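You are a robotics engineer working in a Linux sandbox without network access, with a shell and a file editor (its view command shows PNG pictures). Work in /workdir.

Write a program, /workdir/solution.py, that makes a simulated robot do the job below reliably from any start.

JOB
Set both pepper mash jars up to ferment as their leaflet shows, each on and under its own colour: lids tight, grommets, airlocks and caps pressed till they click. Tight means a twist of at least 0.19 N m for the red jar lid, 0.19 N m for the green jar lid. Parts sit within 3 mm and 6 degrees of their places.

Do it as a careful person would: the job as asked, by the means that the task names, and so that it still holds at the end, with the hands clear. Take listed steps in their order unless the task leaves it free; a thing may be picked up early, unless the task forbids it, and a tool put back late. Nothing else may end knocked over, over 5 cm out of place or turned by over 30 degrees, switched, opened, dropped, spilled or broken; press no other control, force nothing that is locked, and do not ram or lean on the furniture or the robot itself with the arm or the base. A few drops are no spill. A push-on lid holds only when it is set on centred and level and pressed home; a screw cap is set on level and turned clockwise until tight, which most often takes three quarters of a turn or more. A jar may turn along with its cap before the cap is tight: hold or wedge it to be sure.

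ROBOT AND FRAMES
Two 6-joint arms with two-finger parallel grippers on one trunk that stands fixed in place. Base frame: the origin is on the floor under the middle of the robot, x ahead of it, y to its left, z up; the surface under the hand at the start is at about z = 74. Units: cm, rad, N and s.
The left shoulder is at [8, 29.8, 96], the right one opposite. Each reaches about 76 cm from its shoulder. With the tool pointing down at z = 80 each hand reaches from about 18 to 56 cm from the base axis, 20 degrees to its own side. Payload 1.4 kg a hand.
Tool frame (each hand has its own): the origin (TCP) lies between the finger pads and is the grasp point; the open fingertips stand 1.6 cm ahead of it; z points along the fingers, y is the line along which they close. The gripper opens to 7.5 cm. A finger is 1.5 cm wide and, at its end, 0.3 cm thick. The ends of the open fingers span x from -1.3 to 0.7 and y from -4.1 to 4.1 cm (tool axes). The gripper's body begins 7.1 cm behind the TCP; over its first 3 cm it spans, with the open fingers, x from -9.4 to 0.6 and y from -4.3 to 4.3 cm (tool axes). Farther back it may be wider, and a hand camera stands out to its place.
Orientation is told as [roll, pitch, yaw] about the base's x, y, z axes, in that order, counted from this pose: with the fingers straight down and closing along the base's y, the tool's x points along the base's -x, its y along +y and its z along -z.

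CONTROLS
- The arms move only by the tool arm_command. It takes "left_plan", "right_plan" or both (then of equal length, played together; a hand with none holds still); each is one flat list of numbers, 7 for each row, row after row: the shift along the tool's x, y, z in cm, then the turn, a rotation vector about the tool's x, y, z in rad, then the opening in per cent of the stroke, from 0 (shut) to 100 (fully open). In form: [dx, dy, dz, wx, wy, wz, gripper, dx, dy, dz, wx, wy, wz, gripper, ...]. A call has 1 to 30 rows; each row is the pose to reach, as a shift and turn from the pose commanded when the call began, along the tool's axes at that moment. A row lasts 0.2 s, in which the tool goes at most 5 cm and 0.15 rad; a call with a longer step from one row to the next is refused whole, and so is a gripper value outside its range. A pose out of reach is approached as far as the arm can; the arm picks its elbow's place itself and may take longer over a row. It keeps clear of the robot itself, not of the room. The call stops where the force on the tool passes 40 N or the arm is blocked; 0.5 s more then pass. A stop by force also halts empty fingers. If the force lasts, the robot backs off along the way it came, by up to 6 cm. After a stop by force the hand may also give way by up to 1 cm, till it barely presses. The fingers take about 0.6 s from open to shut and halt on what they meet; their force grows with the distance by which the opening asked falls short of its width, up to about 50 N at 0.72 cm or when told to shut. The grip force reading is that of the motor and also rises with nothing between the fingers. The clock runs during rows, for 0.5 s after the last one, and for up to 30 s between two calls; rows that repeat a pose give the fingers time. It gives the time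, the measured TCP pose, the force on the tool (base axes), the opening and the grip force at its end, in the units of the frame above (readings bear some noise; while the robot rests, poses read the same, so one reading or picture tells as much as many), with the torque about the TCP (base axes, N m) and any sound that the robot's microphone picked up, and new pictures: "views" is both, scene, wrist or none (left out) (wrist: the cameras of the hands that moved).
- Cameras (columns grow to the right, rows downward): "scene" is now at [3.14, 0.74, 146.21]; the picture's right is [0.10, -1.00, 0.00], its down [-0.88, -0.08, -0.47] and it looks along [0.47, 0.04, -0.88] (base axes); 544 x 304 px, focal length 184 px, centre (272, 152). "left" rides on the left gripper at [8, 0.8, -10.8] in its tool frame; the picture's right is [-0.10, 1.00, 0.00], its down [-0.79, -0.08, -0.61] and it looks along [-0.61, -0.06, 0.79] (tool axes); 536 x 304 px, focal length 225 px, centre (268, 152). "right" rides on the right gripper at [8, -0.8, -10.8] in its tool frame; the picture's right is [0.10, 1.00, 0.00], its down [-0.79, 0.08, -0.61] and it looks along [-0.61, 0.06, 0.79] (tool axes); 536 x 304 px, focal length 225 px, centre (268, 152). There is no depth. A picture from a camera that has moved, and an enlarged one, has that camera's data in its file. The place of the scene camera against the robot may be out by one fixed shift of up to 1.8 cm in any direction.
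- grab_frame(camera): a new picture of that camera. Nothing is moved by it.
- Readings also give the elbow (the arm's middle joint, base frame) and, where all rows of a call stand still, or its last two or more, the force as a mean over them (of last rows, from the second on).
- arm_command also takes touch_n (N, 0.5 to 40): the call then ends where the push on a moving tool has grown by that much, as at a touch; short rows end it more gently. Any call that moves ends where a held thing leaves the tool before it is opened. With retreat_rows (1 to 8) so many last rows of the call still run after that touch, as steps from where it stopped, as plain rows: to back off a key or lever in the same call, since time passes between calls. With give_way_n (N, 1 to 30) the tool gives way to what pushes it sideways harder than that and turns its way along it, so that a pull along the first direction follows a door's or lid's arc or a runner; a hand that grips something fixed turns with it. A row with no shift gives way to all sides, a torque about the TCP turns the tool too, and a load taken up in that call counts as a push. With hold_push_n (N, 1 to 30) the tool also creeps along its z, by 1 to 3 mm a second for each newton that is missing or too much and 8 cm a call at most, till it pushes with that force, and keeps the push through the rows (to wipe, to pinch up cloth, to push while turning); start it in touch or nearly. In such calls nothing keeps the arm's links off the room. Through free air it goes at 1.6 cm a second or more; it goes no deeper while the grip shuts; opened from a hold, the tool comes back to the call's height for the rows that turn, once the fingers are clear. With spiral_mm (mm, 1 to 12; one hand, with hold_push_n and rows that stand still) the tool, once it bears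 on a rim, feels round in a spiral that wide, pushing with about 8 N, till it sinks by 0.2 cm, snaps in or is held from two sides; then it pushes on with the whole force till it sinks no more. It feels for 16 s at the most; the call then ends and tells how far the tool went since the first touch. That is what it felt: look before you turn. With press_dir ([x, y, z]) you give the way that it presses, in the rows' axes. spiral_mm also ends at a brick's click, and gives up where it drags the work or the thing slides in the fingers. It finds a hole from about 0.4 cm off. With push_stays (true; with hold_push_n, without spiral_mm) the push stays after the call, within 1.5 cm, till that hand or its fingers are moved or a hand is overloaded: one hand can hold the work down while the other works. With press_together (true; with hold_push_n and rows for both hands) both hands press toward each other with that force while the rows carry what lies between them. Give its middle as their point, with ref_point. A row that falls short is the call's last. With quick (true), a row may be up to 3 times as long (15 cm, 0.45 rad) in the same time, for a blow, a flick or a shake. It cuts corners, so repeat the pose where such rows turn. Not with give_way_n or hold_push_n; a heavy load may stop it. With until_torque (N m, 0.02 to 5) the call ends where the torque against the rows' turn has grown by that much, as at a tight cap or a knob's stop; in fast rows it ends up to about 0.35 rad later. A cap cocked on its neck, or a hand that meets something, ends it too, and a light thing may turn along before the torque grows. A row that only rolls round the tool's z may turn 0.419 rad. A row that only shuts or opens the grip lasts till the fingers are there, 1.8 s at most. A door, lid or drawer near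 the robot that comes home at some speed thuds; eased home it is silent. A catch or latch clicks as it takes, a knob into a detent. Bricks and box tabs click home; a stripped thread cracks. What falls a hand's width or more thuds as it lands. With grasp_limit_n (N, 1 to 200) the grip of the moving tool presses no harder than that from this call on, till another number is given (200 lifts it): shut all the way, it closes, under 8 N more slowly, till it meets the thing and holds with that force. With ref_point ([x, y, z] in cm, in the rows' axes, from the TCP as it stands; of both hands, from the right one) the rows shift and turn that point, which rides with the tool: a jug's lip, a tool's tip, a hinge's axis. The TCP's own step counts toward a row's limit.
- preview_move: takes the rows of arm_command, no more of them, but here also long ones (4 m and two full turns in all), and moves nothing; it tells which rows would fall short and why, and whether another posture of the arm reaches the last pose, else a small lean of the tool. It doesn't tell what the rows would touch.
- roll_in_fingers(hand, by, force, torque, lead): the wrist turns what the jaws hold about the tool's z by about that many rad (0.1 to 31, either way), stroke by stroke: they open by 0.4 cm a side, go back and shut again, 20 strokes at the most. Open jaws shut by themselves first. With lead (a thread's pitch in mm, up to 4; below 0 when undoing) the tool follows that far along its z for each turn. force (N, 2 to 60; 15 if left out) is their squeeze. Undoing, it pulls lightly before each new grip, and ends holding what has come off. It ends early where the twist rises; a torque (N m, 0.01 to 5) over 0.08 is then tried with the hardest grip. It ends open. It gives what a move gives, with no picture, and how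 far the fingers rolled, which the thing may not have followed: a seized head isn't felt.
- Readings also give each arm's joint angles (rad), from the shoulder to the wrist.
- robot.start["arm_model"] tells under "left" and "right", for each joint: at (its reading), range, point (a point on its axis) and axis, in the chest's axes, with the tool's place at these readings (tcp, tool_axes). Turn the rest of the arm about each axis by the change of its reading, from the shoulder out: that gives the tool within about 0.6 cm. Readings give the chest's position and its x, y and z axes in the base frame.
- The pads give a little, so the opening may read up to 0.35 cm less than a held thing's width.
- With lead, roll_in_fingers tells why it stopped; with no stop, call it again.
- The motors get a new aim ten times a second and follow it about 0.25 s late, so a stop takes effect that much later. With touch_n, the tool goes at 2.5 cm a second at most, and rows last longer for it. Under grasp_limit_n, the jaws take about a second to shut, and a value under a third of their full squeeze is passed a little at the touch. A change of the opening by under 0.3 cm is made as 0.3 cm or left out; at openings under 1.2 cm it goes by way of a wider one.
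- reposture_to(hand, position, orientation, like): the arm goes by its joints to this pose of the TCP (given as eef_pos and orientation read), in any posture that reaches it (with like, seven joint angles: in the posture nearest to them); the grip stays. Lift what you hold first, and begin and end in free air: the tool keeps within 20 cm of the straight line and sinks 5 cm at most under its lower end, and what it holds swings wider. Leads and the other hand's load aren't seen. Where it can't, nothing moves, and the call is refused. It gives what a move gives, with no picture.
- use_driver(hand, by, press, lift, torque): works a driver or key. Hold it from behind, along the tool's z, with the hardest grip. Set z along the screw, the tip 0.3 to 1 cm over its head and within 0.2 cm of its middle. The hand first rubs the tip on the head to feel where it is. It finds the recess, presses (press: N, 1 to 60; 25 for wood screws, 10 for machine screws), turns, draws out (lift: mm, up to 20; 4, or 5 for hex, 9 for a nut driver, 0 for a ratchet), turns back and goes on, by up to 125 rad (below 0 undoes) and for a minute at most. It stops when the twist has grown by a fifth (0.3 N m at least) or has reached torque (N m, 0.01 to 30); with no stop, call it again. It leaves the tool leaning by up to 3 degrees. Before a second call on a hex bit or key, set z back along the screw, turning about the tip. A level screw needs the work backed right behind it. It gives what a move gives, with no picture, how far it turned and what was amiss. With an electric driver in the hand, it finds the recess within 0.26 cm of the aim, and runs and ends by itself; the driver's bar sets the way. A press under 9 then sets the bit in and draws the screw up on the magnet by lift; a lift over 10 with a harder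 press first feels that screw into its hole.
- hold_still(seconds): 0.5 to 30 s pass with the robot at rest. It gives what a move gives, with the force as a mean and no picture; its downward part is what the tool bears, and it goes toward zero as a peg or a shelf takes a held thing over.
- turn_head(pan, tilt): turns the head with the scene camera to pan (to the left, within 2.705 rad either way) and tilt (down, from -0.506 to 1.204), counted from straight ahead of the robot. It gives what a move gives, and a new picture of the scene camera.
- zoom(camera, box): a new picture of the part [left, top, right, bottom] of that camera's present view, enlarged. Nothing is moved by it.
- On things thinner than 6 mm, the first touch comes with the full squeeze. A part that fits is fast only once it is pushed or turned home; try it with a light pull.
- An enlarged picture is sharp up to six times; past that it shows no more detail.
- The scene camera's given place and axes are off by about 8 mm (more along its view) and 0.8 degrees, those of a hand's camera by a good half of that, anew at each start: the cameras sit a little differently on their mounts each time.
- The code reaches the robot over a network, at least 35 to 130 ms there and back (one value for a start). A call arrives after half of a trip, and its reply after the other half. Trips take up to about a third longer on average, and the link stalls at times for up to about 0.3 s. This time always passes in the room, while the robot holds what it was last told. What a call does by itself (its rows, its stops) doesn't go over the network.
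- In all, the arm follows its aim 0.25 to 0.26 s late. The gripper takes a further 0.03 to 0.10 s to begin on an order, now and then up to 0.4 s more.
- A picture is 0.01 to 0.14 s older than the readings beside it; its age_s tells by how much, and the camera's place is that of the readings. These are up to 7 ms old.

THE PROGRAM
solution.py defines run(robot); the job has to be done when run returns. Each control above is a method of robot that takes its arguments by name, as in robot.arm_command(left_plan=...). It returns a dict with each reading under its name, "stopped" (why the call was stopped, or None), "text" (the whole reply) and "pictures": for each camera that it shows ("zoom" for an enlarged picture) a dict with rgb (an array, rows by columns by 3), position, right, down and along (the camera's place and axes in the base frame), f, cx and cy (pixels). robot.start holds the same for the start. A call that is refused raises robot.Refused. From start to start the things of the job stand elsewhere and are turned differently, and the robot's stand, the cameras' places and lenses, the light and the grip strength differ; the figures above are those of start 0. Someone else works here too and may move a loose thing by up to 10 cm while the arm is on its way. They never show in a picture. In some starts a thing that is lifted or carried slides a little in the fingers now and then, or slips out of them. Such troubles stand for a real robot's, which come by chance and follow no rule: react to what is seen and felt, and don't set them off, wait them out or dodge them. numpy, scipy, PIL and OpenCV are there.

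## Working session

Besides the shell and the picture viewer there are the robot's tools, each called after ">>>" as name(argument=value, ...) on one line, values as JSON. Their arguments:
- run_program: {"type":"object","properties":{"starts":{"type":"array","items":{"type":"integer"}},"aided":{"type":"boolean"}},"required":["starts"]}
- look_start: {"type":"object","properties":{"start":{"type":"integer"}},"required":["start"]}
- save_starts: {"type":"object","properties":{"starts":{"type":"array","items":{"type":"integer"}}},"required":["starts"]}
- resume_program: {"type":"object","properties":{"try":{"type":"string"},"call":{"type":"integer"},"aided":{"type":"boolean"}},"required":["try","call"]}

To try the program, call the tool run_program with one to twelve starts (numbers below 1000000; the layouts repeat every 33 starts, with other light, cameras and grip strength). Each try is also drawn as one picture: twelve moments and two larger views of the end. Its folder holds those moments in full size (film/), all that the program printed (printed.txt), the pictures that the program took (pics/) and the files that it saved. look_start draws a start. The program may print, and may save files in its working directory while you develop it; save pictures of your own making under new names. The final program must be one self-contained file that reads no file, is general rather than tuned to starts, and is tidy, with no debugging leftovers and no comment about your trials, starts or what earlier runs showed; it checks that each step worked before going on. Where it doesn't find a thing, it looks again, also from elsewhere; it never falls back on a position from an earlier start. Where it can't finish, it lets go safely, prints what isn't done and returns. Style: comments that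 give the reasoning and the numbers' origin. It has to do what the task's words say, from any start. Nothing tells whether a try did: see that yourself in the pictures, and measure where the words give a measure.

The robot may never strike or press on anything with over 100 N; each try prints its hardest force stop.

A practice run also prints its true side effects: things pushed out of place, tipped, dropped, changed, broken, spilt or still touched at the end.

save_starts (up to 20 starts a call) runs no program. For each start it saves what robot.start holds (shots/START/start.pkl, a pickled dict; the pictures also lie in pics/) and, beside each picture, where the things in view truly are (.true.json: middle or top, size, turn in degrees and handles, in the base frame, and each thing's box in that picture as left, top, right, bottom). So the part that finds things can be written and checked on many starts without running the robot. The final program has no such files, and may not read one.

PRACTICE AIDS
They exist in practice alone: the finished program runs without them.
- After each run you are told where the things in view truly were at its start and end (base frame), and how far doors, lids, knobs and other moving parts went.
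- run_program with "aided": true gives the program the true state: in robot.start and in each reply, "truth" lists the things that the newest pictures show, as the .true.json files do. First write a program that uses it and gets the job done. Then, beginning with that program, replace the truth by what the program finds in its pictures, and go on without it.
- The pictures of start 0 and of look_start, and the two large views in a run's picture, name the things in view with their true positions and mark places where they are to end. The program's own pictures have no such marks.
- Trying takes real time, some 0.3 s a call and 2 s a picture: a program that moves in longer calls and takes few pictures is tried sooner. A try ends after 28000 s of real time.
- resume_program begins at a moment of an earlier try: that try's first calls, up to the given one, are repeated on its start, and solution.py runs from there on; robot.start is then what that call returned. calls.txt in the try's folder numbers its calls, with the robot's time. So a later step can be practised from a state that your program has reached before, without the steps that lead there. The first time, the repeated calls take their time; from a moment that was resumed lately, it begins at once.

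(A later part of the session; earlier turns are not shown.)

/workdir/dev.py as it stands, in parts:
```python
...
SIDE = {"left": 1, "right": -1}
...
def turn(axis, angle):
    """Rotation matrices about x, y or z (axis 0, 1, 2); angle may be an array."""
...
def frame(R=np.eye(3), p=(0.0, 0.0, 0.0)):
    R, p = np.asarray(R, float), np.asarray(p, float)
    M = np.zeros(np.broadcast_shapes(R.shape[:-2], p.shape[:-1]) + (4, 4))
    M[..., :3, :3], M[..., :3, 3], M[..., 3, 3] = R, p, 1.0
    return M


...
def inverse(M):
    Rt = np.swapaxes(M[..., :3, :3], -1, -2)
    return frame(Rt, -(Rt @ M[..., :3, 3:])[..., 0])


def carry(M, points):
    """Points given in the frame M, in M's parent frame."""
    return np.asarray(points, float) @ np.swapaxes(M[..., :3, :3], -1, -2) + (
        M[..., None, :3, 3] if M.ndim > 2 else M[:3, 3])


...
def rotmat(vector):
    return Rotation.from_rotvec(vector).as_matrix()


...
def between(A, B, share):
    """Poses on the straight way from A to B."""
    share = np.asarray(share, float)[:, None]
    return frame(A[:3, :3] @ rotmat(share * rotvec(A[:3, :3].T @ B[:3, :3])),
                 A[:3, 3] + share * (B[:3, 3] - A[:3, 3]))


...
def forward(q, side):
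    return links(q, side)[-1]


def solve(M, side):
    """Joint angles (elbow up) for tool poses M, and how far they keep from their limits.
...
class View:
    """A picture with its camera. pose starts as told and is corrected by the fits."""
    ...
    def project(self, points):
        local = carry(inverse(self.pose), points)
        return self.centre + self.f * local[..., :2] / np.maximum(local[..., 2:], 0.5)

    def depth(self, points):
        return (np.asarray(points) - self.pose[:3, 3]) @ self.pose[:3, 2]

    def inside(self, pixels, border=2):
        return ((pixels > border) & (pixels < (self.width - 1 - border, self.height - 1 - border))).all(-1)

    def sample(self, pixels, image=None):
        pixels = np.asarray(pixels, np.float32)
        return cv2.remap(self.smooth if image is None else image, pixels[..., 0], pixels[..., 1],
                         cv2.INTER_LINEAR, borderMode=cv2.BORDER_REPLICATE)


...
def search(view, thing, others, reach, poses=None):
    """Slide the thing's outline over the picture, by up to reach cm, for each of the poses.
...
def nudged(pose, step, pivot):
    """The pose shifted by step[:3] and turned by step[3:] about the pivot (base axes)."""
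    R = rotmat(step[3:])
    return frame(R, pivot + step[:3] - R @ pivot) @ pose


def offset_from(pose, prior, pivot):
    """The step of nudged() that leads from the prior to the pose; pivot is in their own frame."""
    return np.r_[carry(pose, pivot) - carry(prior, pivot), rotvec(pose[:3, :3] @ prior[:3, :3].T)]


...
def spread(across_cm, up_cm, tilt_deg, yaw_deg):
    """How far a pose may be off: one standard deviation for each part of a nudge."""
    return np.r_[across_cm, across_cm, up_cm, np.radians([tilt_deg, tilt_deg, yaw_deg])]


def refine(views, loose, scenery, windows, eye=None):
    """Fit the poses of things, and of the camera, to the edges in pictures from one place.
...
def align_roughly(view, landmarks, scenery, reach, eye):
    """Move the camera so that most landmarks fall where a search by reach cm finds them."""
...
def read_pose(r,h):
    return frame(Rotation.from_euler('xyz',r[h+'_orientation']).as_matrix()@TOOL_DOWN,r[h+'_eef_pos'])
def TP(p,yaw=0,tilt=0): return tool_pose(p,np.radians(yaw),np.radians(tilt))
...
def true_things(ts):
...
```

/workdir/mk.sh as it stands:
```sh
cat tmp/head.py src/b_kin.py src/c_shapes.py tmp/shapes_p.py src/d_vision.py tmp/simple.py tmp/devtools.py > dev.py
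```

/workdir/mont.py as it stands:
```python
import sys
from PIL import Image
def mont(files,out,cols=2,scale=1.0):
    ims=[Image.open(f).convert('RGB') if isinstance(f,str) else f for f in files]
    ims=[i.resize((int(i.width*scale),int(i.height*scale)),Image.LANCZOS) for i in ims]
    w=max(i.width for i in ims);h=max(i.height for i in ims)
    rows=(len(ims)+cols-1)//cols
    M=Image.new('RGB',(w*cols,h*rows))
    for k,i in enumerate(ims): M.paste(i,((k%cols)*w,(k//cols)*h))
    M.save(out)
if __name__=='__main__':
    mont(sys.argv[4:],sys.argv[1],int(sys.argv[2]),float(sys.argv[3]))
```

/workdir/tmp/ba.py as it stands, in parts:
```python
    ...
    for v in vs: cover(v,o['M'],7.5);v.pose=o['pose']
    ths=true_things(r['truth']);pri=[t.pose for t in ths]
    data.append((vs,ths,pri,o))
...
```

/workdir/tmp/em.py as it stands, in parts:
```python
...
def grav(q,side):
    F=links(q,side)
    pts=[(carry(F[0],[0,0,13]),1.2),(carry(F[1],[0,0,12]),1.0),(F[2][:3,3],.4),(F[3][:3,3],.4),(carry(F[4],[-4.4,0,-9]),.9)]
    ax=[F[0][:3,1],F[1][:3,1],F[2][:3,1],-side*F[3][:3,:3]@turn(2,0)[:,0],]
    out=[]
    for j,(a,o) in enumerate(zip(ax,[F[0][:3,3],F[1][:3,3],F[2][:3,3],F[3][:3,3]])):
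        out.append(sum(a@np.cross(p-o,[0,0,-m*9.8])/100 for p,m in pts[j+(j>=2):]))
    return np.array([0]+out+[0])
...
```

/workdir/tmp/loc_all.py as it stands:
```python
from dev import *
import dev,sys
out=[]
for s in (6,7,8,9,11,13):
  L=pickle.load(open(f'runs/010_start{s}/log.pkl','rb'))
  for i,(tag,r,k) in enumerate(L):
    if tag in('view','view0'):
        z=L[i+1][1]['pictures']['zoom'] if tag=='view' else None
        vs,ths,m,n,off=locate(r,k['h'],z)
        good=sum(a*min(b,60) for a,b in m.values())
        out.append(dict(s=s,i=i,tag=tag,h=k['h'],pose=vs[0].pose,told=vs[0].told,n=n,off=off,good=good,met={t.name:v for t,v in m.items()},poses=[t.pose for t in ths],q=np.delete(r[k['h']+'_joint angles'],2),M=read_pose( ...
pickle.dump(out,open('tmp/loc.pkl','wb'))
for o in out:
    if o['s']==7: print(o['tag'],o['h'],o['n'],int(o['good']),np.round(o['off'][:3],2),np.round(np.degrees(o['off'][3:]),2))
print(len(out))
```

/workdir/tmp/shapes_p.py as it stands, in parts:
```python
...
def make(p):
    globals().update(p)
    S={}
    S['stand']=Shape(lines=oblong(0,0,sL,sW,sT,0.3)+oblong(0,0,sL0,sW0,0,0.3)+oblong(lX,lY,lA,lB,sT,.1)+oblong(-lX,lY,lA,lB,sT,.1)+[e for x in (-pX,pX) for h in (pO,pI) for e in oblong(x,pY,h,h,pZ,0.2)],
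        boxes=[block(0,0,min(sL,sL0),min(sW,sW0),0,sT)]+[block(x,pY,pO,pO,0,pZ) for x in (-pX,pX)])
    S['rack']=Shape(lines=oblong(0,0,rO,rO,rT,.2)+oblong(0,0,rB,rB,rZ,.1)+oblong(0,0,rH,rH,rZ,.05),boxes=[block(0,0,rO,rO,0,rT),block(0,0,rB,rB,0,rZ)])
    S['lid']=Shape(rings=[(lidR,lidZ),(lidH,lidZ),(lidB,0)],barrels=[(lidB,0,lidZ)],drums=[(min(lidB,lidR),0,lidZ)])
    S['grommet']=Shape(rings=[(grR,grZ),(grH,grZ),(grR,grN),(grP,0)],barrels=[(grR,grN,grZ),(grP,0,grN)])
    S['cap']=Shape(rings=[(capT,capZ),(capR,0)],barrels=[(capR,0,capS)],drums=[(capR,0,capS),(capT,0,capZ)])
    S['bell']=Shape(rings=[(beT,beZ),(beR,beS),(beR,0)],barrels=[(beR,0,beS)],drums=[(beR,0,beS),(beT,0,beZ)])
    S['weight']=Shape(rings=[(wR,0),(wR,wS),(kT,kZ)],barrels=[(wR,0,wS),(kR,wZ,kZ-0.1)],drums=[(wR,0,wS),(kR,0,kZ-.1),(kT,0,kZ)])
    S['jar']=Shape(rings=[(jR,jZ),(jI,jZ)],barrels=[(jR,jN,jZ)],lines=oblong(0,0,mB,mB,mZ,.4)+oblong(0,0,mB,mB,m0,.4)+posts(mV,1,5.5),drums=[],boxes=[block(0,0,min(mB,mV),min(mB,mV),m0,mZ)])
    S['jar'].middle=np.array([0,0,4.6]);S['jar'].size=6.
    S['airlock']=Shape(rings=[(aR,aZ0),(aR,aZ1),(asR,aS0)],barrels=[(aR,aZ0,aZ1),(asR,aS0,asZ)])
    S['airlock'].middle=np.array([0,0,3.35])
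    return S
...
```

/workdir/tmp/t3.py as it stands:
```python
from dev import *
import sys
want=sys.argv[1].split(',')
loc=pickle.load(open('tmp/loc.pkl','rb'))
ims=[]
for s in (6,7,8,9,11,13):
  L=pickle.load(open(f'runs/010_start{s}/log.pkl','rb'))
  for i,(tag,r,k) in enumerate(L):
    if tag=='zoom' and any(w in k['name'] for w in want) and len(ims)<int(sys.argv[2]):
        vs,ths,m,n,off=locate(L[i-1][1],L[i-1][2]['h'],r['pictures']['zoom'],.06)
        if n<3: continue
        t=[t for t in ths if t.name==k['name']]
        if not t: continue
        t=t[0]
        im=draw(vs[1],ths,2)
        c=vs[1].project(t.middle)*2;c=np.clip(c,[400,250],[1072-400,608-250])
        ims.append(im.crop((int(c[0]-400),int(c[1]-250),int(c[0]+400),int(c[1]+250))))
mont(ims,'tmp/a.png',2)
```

View /workdir/tmp/a.png

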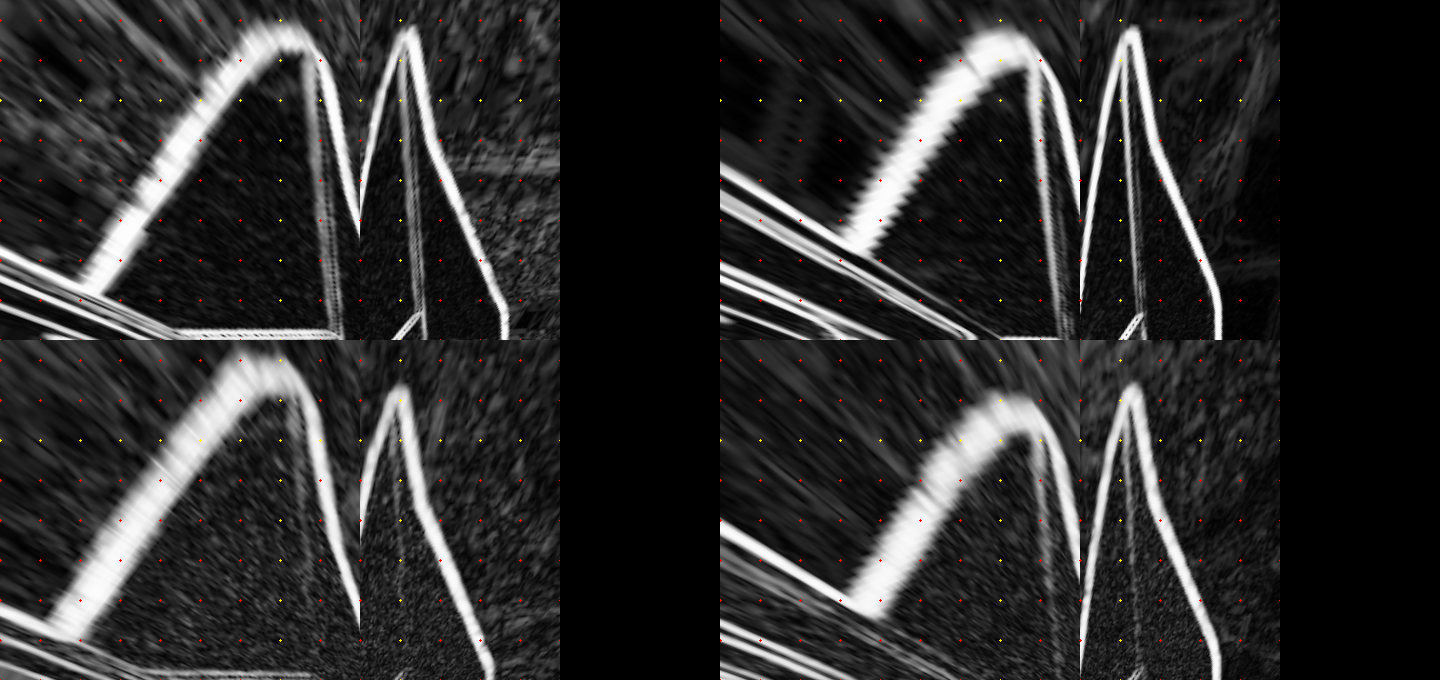

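```bash
cd /workdir && cat > tmp/stiff2.py <<'E'
from dev import *
from scipy.optimize import least_squares
np.set_printoptions(precision=2,suppress=True,linewidth=200)
L=pickle.load(open(f'runs/011_start11/log.pkl','rb'))
U=[];M=[];Lg=[];N=[];qp=None
for tag,r,k in L:
    if k['h']!='left': continue
    q=solve(read_pose(r,'left'),1)[0];qc=solve(k['cmd'],1)[0]
    if tag.startswith('step'): U.append(qc-qp);M.append(q-qp);Lg.append(cp-qp);N.append(int(tag[4]))
    qp=q;cp=qc
U,M,Lg=[1000*np.array(a) for a in (U,M,Lg)];N=np.array(N)
for n in (1,4):
  for j in range(6):
    s=N==n
    def mod(p): u=U[s,j]-p[2];return u-p[0]*np.tanh(u/p[0]*p[1])
    F=least_squares(lambda p:mod(p)-M[s,j],[10,1,0]);r=-F.fun
    X=np.c_[Lg[s],M[s],np.ones(s.sum())];X[:,6+j]=0
    b=np.linalg.lstsq(X,r,rcond=None)[0]
    print(n,j,F.x,round(r.std(),2),round((r-X@b).std(),2),b[:6],b[6:12])
E
./py tmp/stiff2.py
```

```text
1 0 [4.67 0.51 0.62] 1.44 1.28 [-0.11 -0.01  0.01 -0.03 -0.04 -0.  ] [-0.   -0.02  0.01 -0.01 -0.01  0.02]
1 1 [17.53  1.02 -1.14] 3.53 2.87 [-0.1   0.02  0.02  0.08  0.07 -0.16] [-0.09 -0.   -0.08 -0.03  0.06 -0.03]
1 2 [11.74  0.59 -0.65] 5.39 4.82 [0.2  0.05 0.02 0.05 0.02 0.29] [ 0.08 -0.04  0.   -0.   -0.07  0.16]
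1 3 [ 8.95  0.61 -1.07] 4.33 3.62 [-0.33 -0.03  0.09  0.05 -0.04 -0.22] [-0.15 -0.08 -0.05  0.   -0.02 -0.12]
1 4 [7.39 0.69 0.21] 1.98 1.8 [ 0.05  0.   -0.02 -0.06 -0.05 -0.04] [ 0.01 -0.02  0.01 -0.05  0.   -0.01]
1 5 [6.65 1.05 0.16] 2.02 1.76 [ 0.   -0.01 -0.03 -0.01  0.01 -0.13] [ 0.08 -0.    0.01  0.    0.    0.  ]
4 0 [3.78 0.65 0.03] 1.3 1.23 [-0.02 -0.01 -0.02  0.02 -0.01 -0.04] [ 0.    0.   -0.01 -0.02  0.01  0.01]
4 1 [15.21  1.09 -0.6 ] 2.9 2.49 [-0.1   0.07  0.06  0.06 -0.05 -0.04] [-0.03  0.    0.   -0.03 -0.06  0.01]
4 2 [ 9.91  0.93 -1.73] 4.21 3.76 [ 0.19 -0.06  0.01  0.01  0.15 -0.08] [ 0.06  0.09 -0.    0.01  0.04 -0.04]
4 3 [ 8.04  0.77 -0.56] 3.43 2.94 [-0.22  0.02  0.07  0.05 -0.08  0.09] [-0.06 -0.   -0.04  0.   -0.03 -0.  ]
4 4 [ 7.95  0.58 -0.68] 2.04 1.94 [ 0.07 -0.01 -0.02  0.02 -0.01  0.03] [ 0.02 -0.01 -0.    0.   -0.    0.02]
4 5 [6.   0.7  0.05] 1.88 1.71 [-0.06  0.01 -0.01  0.01  0.01  0.07] [ 0.03 -0.01  0.    0.01 -0.02  0.  ]
```

```bash
cd /workdir && cat >> tmp/stiff2.py <<'E'
W=np.array([4.2,16.3,10.8,8.5,7.6,6.3]);B=np.array([.58,1.05,.75,.7,.63,.85])
R=M-(U-W*np.tanh(U/W*B))
print(np.corrcoef(R.T))
def jac(q,sd):
    T=forward(q,sd);return np.array([offset_from(forward(q+1e-5*e,sd),T,np.zeros(3))/1e-5 for e in np.eye(6)]).T
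for sl,G in ((slice(0,70),TP([44,15,90],-20,15)),(slice(70,140),TP([58,10,92],-20,40))):
    J=jac(solve(G,1)[0],1);print(((R[sl]@J.T)[:,:3]@turn(2,-.35)).std(0)/100)
print([np.corrcoef(R[1:,j],R[:-1,j])[0,1].round(2) for j in range(6)])
L=pickle.load(open(f'runs/007_start4/log.pkl','rb'));print(len(L),[l[0] for l in L][::8])
E
./py tmp/stiff2.py | tail -11
```

```text
4 5 [6.   0.7  0.05] 1.88 1.71 [-0.06  0.01 -0.01  0.01  0.01  0.07] [ 0.03 -0.01  0.    0.01 -0.02  0.  ]
[[ 1.   -0.15  0.18 -0.07  0.56  0.3 ]
 [-0.15  1.   -0.41  0.33 -0.13  0.17]
 [ 0.18 -0.41  1.   -0.62  0.   -0.01]
 [-0.07  0.33 -0.62  1.   -0.12  0.01]
 [ 0.56 -0.13  0.   -0.12  1.    0.26]
 [ 0.3   0.17 -0.01  0.01  0.26  1.  ]]
[0.96 0.53 1.29]
[1.03 0.56 2.01]
[np.float64(0.04), np.float64(-0.11), np.float64(0.05), np.float64(-0.02), np.float64(-0.22), np.float64(0.02)]
107 ['m', 'step', 'step', 'step', 'step', 'step', 'rnd', 'step', 'step', 'step', 'step', 'step', 'hold', 'hold']
```

```bash
cd /workdir && cat > tmp/t5.py <<'E'
from dev import *
ims=[]
for s in (6,8,9):
  L=pickle.load(open(f'runs/010_start{s}/log.pkl','rb'))
  ths=true_things(L[0][1]['truth']);st=[t for t in ths if t.kind=='stand'][0]
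  vs=[View(r['pictures']['zoom']) for t,r,k in L if t=='tile']
  eye=(vs[0].told,np.zeros(3),spread(1,1,1,1))
  v=View([r for t,r,k in L if t=='head'][0]['pictures']['scene'])
  lm=[t for t in ths if t.kind in('lid','cap','grommet','bell','weight','rack')]
  align_roughly(v,lm,ths,1,eye)
  for z in vs: z.pose=v.pose
  refine(vs,[(t,t.pose,spread(.04,.01,.05,.4)) for t in lm],ths,[.6,.4,.3,.2,.15,.1,.05],eye=eye)
  for z in (1.0,3.15):
    k=30;X,Y=np.meshgrid(np.arange(-13,13,1/k),np.arange(7,-7,-1/k));P=carry(st.pose,np.dstack([X,Y,X*0+z]))
    out=np.zeros(X.shape+(3,),np.uint8)
    for w in vs:
        u=w.project(P);ok=w.inside(u,-1);out[ok]=w.sample(u,w.rgb)[ok]
    im=Image.fromarray((255*(out/255.)**.6).astype(np.uint8));d=ImageDraw.Draw(im)
    for a,b in st.shape.lines:
        if abs(a[2]-z)<.3:
            for t in np.linspace(0,1,12): p=a+(b-a)*t;d.point(((p[0]+13)*k,(7-p[1])*k),fill='yellow');d.point(((p[0]+13)*k+1,(7-p[1])*k),fill='yellow')
    ims.append(im)
mont(ims,'tmp/a.png',2)
E
./py tmp/t5.py
```

```text
(no output)
```

View /workdir/tmp/a.png

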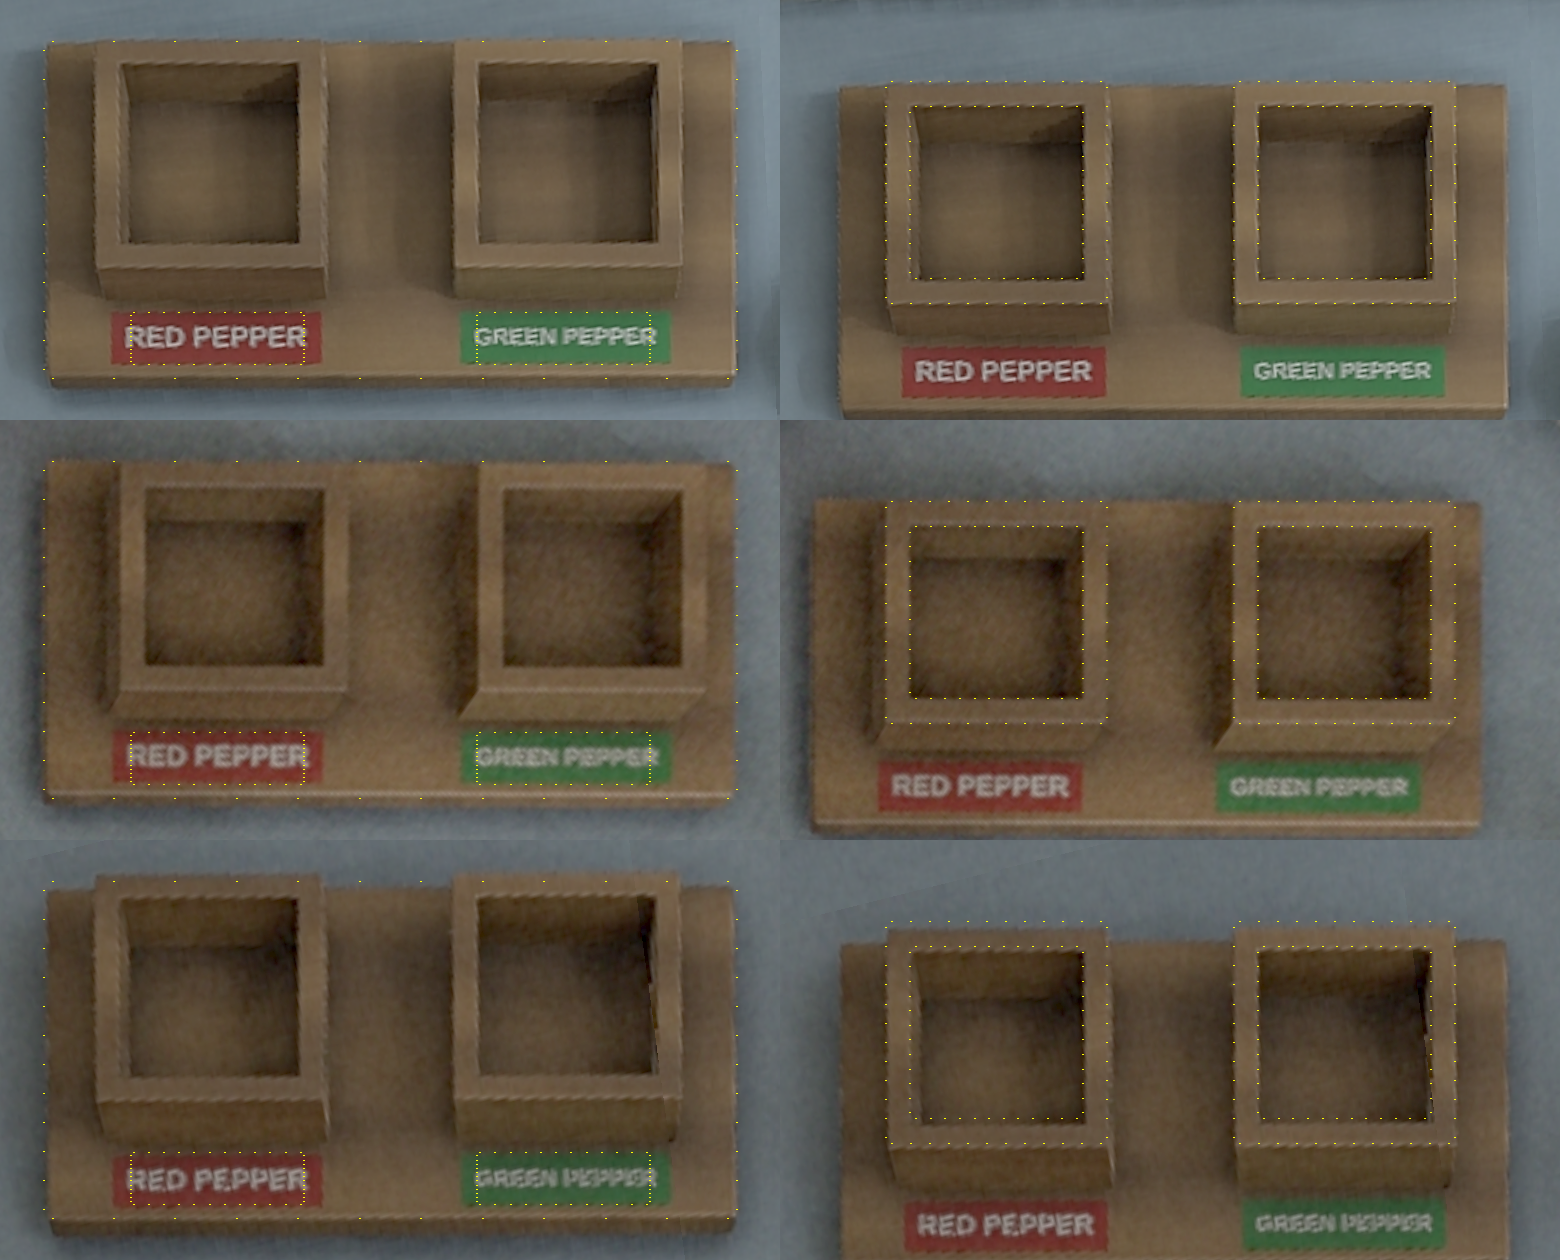

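```bash
cd /workdir && python3 - <<'E'
import json
P=json.load(open('tmp/P.json'))
P.update(sL=11.5,sW=5.6,sT=1.0,pX=5.8,pY=0.52,pO=3.7,pI=2.9,pZ=3.17,lY=-4.3,lA=3.5,lB=.87,lX=5.8,sL0=11.5,sW0=5.6,aS0=0,aZ1=6.7,aZ0=2.3,aR=1.66)
json.dump(P,open('tmp/P.json','w'))
E
./py tmp/ba.py | tail -1; ./py tmp/t3.py airlock 6
```

```text
sL=11.493(9) sW=5.562(6) sT=1.056(7) pX=5.788(6) pY=0.584(7) pO=3.687(4) pI=2.876(4) pZ=3.128(9) lidR=2.799(2) lidZ=1.732(4) lidH=0.721(3) lidB=2.776(3) grR=1.187(2) grZ=1.504(10) grN=0.525(10) grH=0.452(3) grP=0.705(11) capR=1.97(2) capT=1.845(2) capZ=1.542(4) capS=1.43(100) beR=1.108(1) beT=0.962(2) beZ=2.944(5) beS=2.779(4) wR=1.91(2) wT=1.75(100) wZ=0.9(100) wS=0.754(3) kR=0.703(4) kT=0.698(4) kZ=2.134(6) rO=2.81(3) rT=0.452(10) rB=1.358(3) rH=0.541(4) rZ=2.316(10) jR=2.432(5) jI=2.09(6) jZ=9.111(12) jN=7.6(100) mB=2.552(4) mV=2.491(3) mZ=5.715(11) m0=0.451(12) aR=1.622(4) aZ0=2.16(35) aZ1=6.616(36) asR=0.445(3) asZ=1.7(100) aC=1.7(100) aS0=-0.2(36) lY=-4.259(7) lA=3.445(8) lB=0.871(3) lX=5.777(9) sL0=11.388(10) sW0=5.418(8)
```

View /workdir/tmp/a.png

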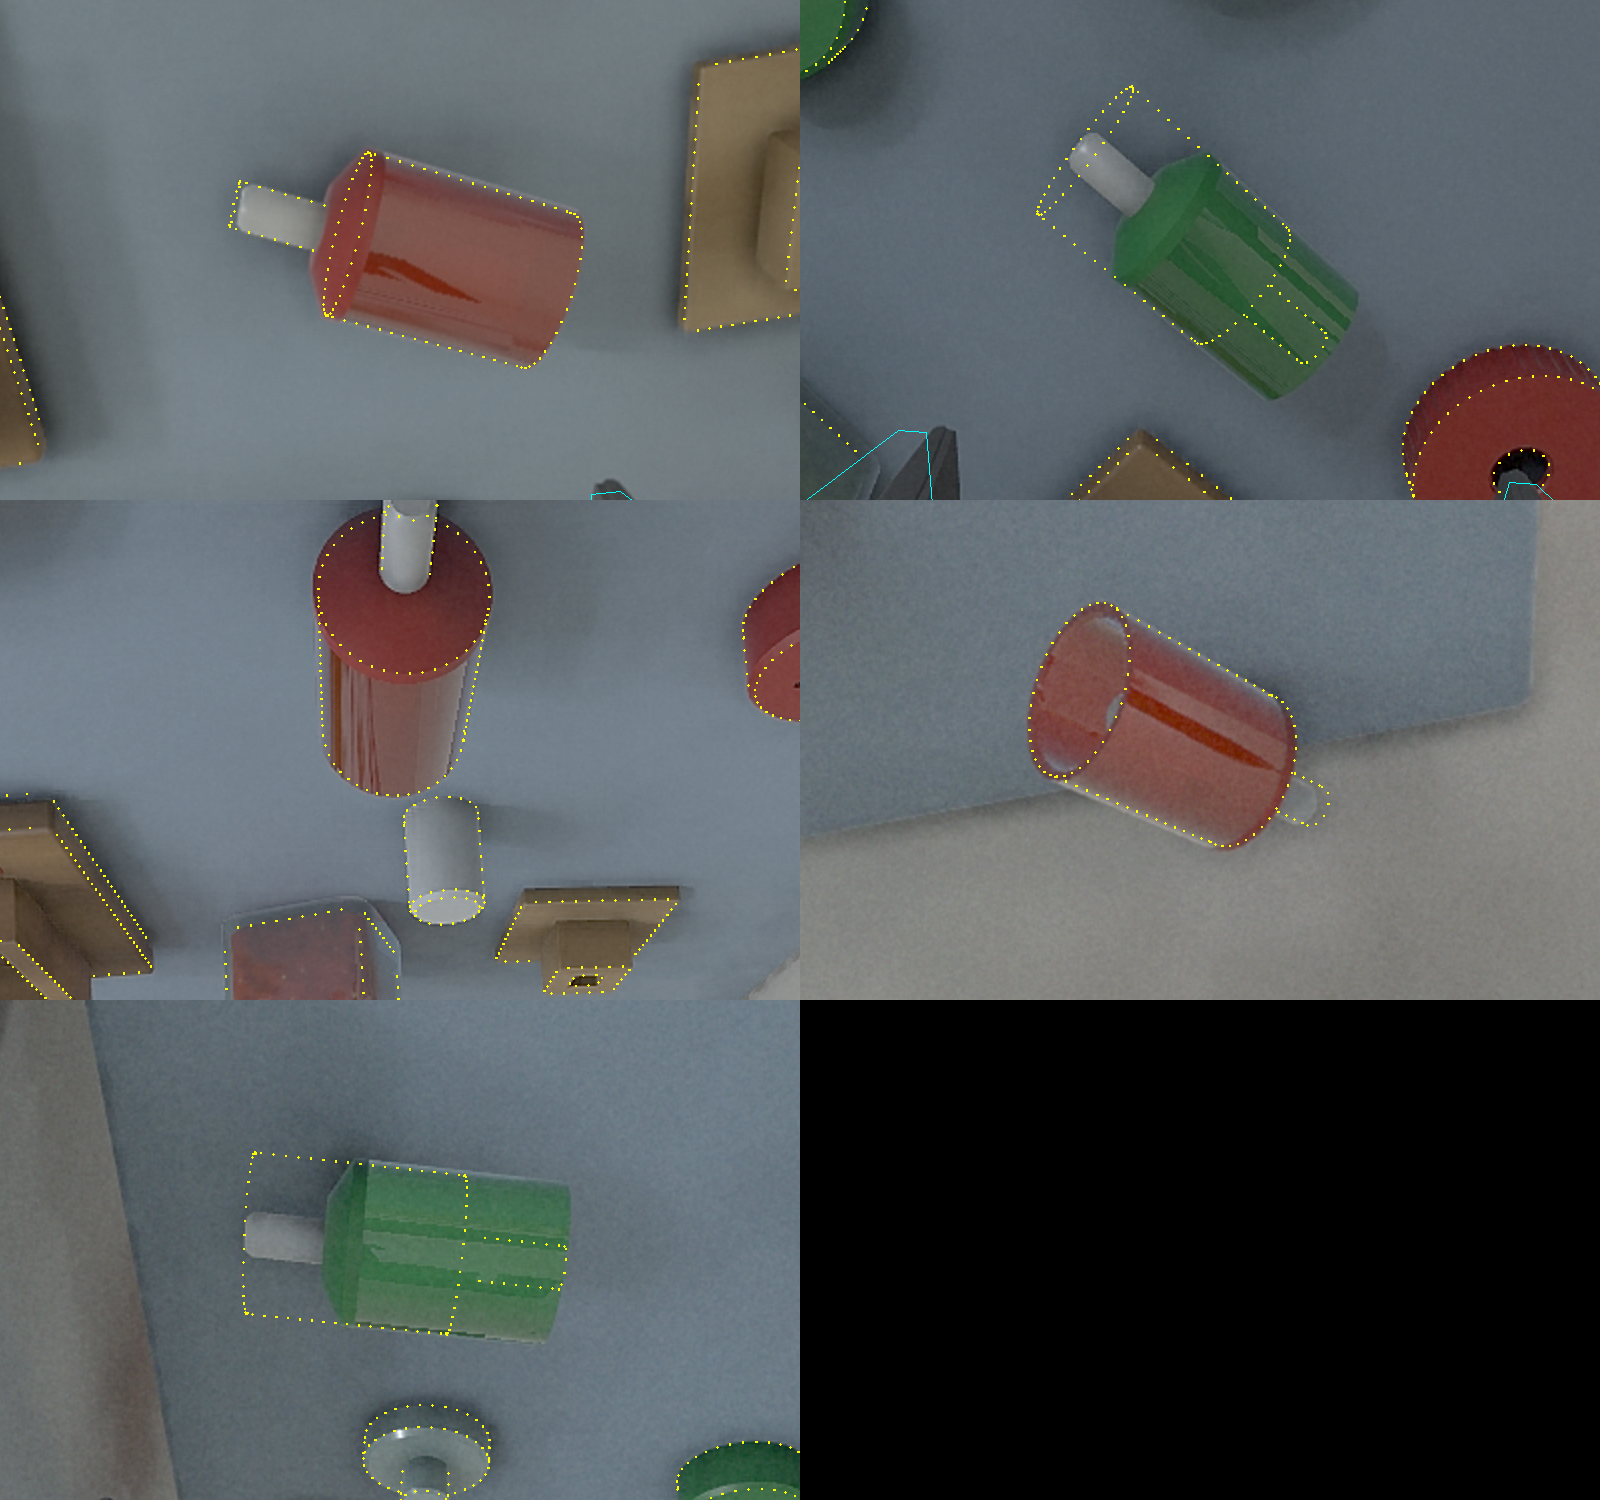

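```bash
cd /workdir && python3 - <<'E'
import json
P=json.load(open('tmp/P.json'))
P.update(aS0=0.05,aZ1=6.7,aZ0=2.35,aR=1.66,aR0=1.7,aR1=1.7,aC=0.95,aCZ=1.7,kT=0.6,kZ=2.28,kS=2.15)
json.dump(P,open('tmp/P.json','w'))
s=open('tmp/shapes_p.py').read()
s=s.replace("rings=[(aR,aZ0),(aR,aZ1),(asR,aS0)],barrels=[(aR,aZ0,aZ1),(asR,aS0,asZ)])","rings=[(aR0,aZ0),(aR1,aZ1),(asR,aS0),(aC,aCZ)],barrels=[(aR,2.5,6.6),(asR,.1,1.7)],drums=[(min(aR,aR0,aR1),aZ0,aZ1),(asR,aS0,2),(aC,aCZ,2.5),(1.3,2.,2.5)])")
s=s.replace("(kT,kZ)],barrels=[(wR,0,wS),(kR,wZ,kZ-0.1)],drums=[(wR,0,wS),(kR,0,kZ-.1)","(kT,kZ),(kR,kS)],barrels=[(wR,0,wS),(kR,wZ,kS)],drums=[(wR,0,wS),(kR,0,kS)")
open('tmp/shapes_p.py','w').write(s)
s=open('tmp/devtools.py').read()
s=s.replace("    for z in vs: z.pose=v.pose\n","    for z in vs: z.pose=v.pose\n    fixflip(v,ths)\n")
s+='''def fixflip(v,ths):
    for t in ths:
        if t.kind=='airlock' and v.depth(t.middle)>4:
            t.pose=search(v,t,ths,.4,[nudged(t.pose,np.r_[0,0,0,0,0,a+b],t.middle) for a in (0,np.pi) for b in (-.15,0,.15)])[1]
'''
open('tmp/devtools.py','w').write(s)
s=open('tmp/ba.py').read()
s=s.replace("ths=true_things(r['truth']);pri","ths=true_things(r['truth']);fixflip(vs[0],ths);pri")
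open('tmp/ba.py','w').write(s)
E
sh mk.sh; ./py tmp/ba.py >/dev/null; ./py tmp/ba.py | tail -1
```

```text
sL=11.51(9) sW=5.543(6) sT=0.946(7) pX=5.777(6) pY=0.567(7) pO=3.676(4) pI=2.863(4) pZ=3.05(9) lidR=2.795(2) lidZ=1.723(4) lidH=0.72(3) lidB=2.775(3) grR=1.187(2) grZ=1.493(10) grN=0.515(10) grH=0.452(3) grP=0.716(11) capR=1.968(2) capT=1.841(2) capZ=1.538(4) capS=1.43(100) beR=1.107(1) beT=0.96(2) beZ=2.943(5) beS=2.777(4) wR=1.908(2) wT=1.75(100) wZ=0.9(100) wS=0.753(3) kR=0.749(2) kT=0.739(4) kZ=2.087(6) rO=2.806(3) rT=0.44(10) rB=1.356(3) rH=0.54(4) rZ=2.302(10) jR=2.429(5) jI=2.102(6) jZ=9.101(12) jN=7.6(100) mB=2.556(4) mV=2.537(3) mZ=5.7(11) m0=0.428(13) aR=1.594(3) aZ0=2.488(32) aZ1=6.72(32) asR=0.464(3) asZ=1.7(100) aC=0.813(9) aS0=0.036(32) lY=-4.226(7) lA=3.403(8) lB=0.87(3) lX=5.775(9) sL0=11.376(10) sW0=5.441(8) aR0=1.688(6) aR1=1.613(6) aCZ=1.672(32) kS=2.06(5)
```

```bash
cd /workdir && cat > tmp/em2.py <<'E'
from dev import *
from scipy.optimize import least_squares
import re
exec(open('tmp/em.py').read().split("res={}")[0])
rows=[]
for s in (6,7,8,9,11,13):
    L=pickle.load(open(f'runs/010_start{s}/log.pkl','rb'))
    for h in ('left','right'):
        sd=SIDE[h];O=[o for o in loc if o['s']==s and o['h']==h and o['good']>170]
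        for o in O:
            prev=[k['cmd'] for t,r,k in L[:o['i']] if k.get('h')==h and 'cmd' in k][-1];cmd=L[o['i']][2]['cmd']
            Q=solve(between(prev,cmd,np.linspace(0,1,30)),sd)[0]
            st=np.zeros(6);x=Q[0].copy()
            W=np.array([4,15,11,8,7,6])/1000
            for q in Q:
                x2=np.clip(x,q-W,q+W);st=np.clip(st+(x2-x)/.003,-1,1);x=x2
            o['st']=st;o['lag']=(solve(cmd,sd)[0]-o['q'])/W;o['g']=grav(o['q'],sd)
        rows.append((s,h,O))
def jac(q,sd,pv):
    T=forward(q,sd);return np.array([offset_from(forward(q+1e-5*e,sd),T,pv)/1e-5 for e in np.eye(6)]).T
for feats in ((),('g',),('g','st'),('g','lag'),('g','st','lag')):
    n=len(rows)*12+6*len(feats);A=[];b=[];S=np.r_[[.1]*3,[.004]*3]
    for i,(s,h,O) in enumerate(rows):
        sd=SIDE[h];p=pickle.load(open('tmp/em.pkl','rb'))['offs',s,h]
        for o in O:
            X0=inverse(o['M'])@o['told'];pv=carry(inverse(X0),np.zeros(3))
            C=forward(solve(o['M'],sd)[0]+p[:6],sd)@X0@frame(rotmat(p[9:12]),p[6:9])
            J=jac(o['q'],sd,np.zeros(3));a=np.zeros((6,n));a[:,12*i:12*i+6]=J
            a[:,12*i+6:12*i+12]=np.array([offset_from(C@frame(rotmat(1e-5*e[3:]),1e-5*e[:3]),C,pv)/1e-5 for e in np.eye(6)]).T
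            for k,f in enumerate(feats): a[:,len(rows)*12+6*k:][:,:6]=J*o[f]
            A.append(a/S[:,None]);b.append(offset_from(o['pose'],C,pv)/S);o['J']=J
    A=np.concatenate(A);b=np.concatenate(b);w=np.ones(len(b))
    pr=np.r_[np.tile(np.r_[[.03]*6,[.3]*3,[.006]*3],len(rows)),[.02]*6*len(feats)]**-2.
    for it in range(6):
        x=np.linalg.solve((A.T*w)@A+np.diag(pr),(A.T*w)@b);r=b-A@x;w=1/(1+(r/1.5)**2)
    R=r.reshape(-1,6)*S;Js=[o['J'] for _,_,O in rows for o in O]
    print(feats,np.median(np.abs(R),0)*1.48*[1,1,1,57,57,57],'joint',np.degrees(np.median(np.abs([np.linalg.solve(J,e) for J,e in zip(Js,R)]),0)*1.48))
    print('   ',np.degrees(x[len(rows)*12:]).reshape(-1,6))
E
OMP_NUM_THREADS=1 ./py tmp/loc_all.py >/dev/null; ./py tmp/em2.py
```

```text
() [0.05 0.1  0.07 0.11 0.16 0.19] joint [0.27 0.23 0.34 0.27 0.16 0.23]
    []
('g',) [0.06 0.1  0.07 0.11 0.13 0.18] joint [0.26 0.22 0.35 0.28 0.17 0.21]
    [[ 0.    0.   -0.21  0.31  0.02  0.  ]]
('g', 'st') [0.05 0.09 0.06 0.1  0.13 0.12] joint [0.19 0.23 0.34 0.29 0.15 0.22]
    [[ 0.    0.01 -0.19  0.25  0.06  0.  ]
 [-0.17 -0.05 -0.01 -0.02 -0.07 -0.06]]
('g', 'lag') [0.06 0.09 0.06 0.09 0.12 0.13] joint [0.2  0.23 0.36 0.28 0.14 0.21]
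    [[ 0.    0.01 -0.18  0.29 -0.14  0.  ]
 [-0.07 -0.06 -0.02 -0.03 -0.06 -0.02]]
('g', 'st', 'lag') [0.06 0.08 0.06 0.1  0.12 0.1 ] joint [0.18 0.24 0.35 0.29 0.15 0.21]
    [[ 0.    0.01 -0.17  0.28 -0.05  0.  ]
 [-0.15 -0.01  0.03  0.01 -0.03 -0.04]
 [-0.01 -0.06 -0.04 -0.04 -0.05 -0.01]]
```

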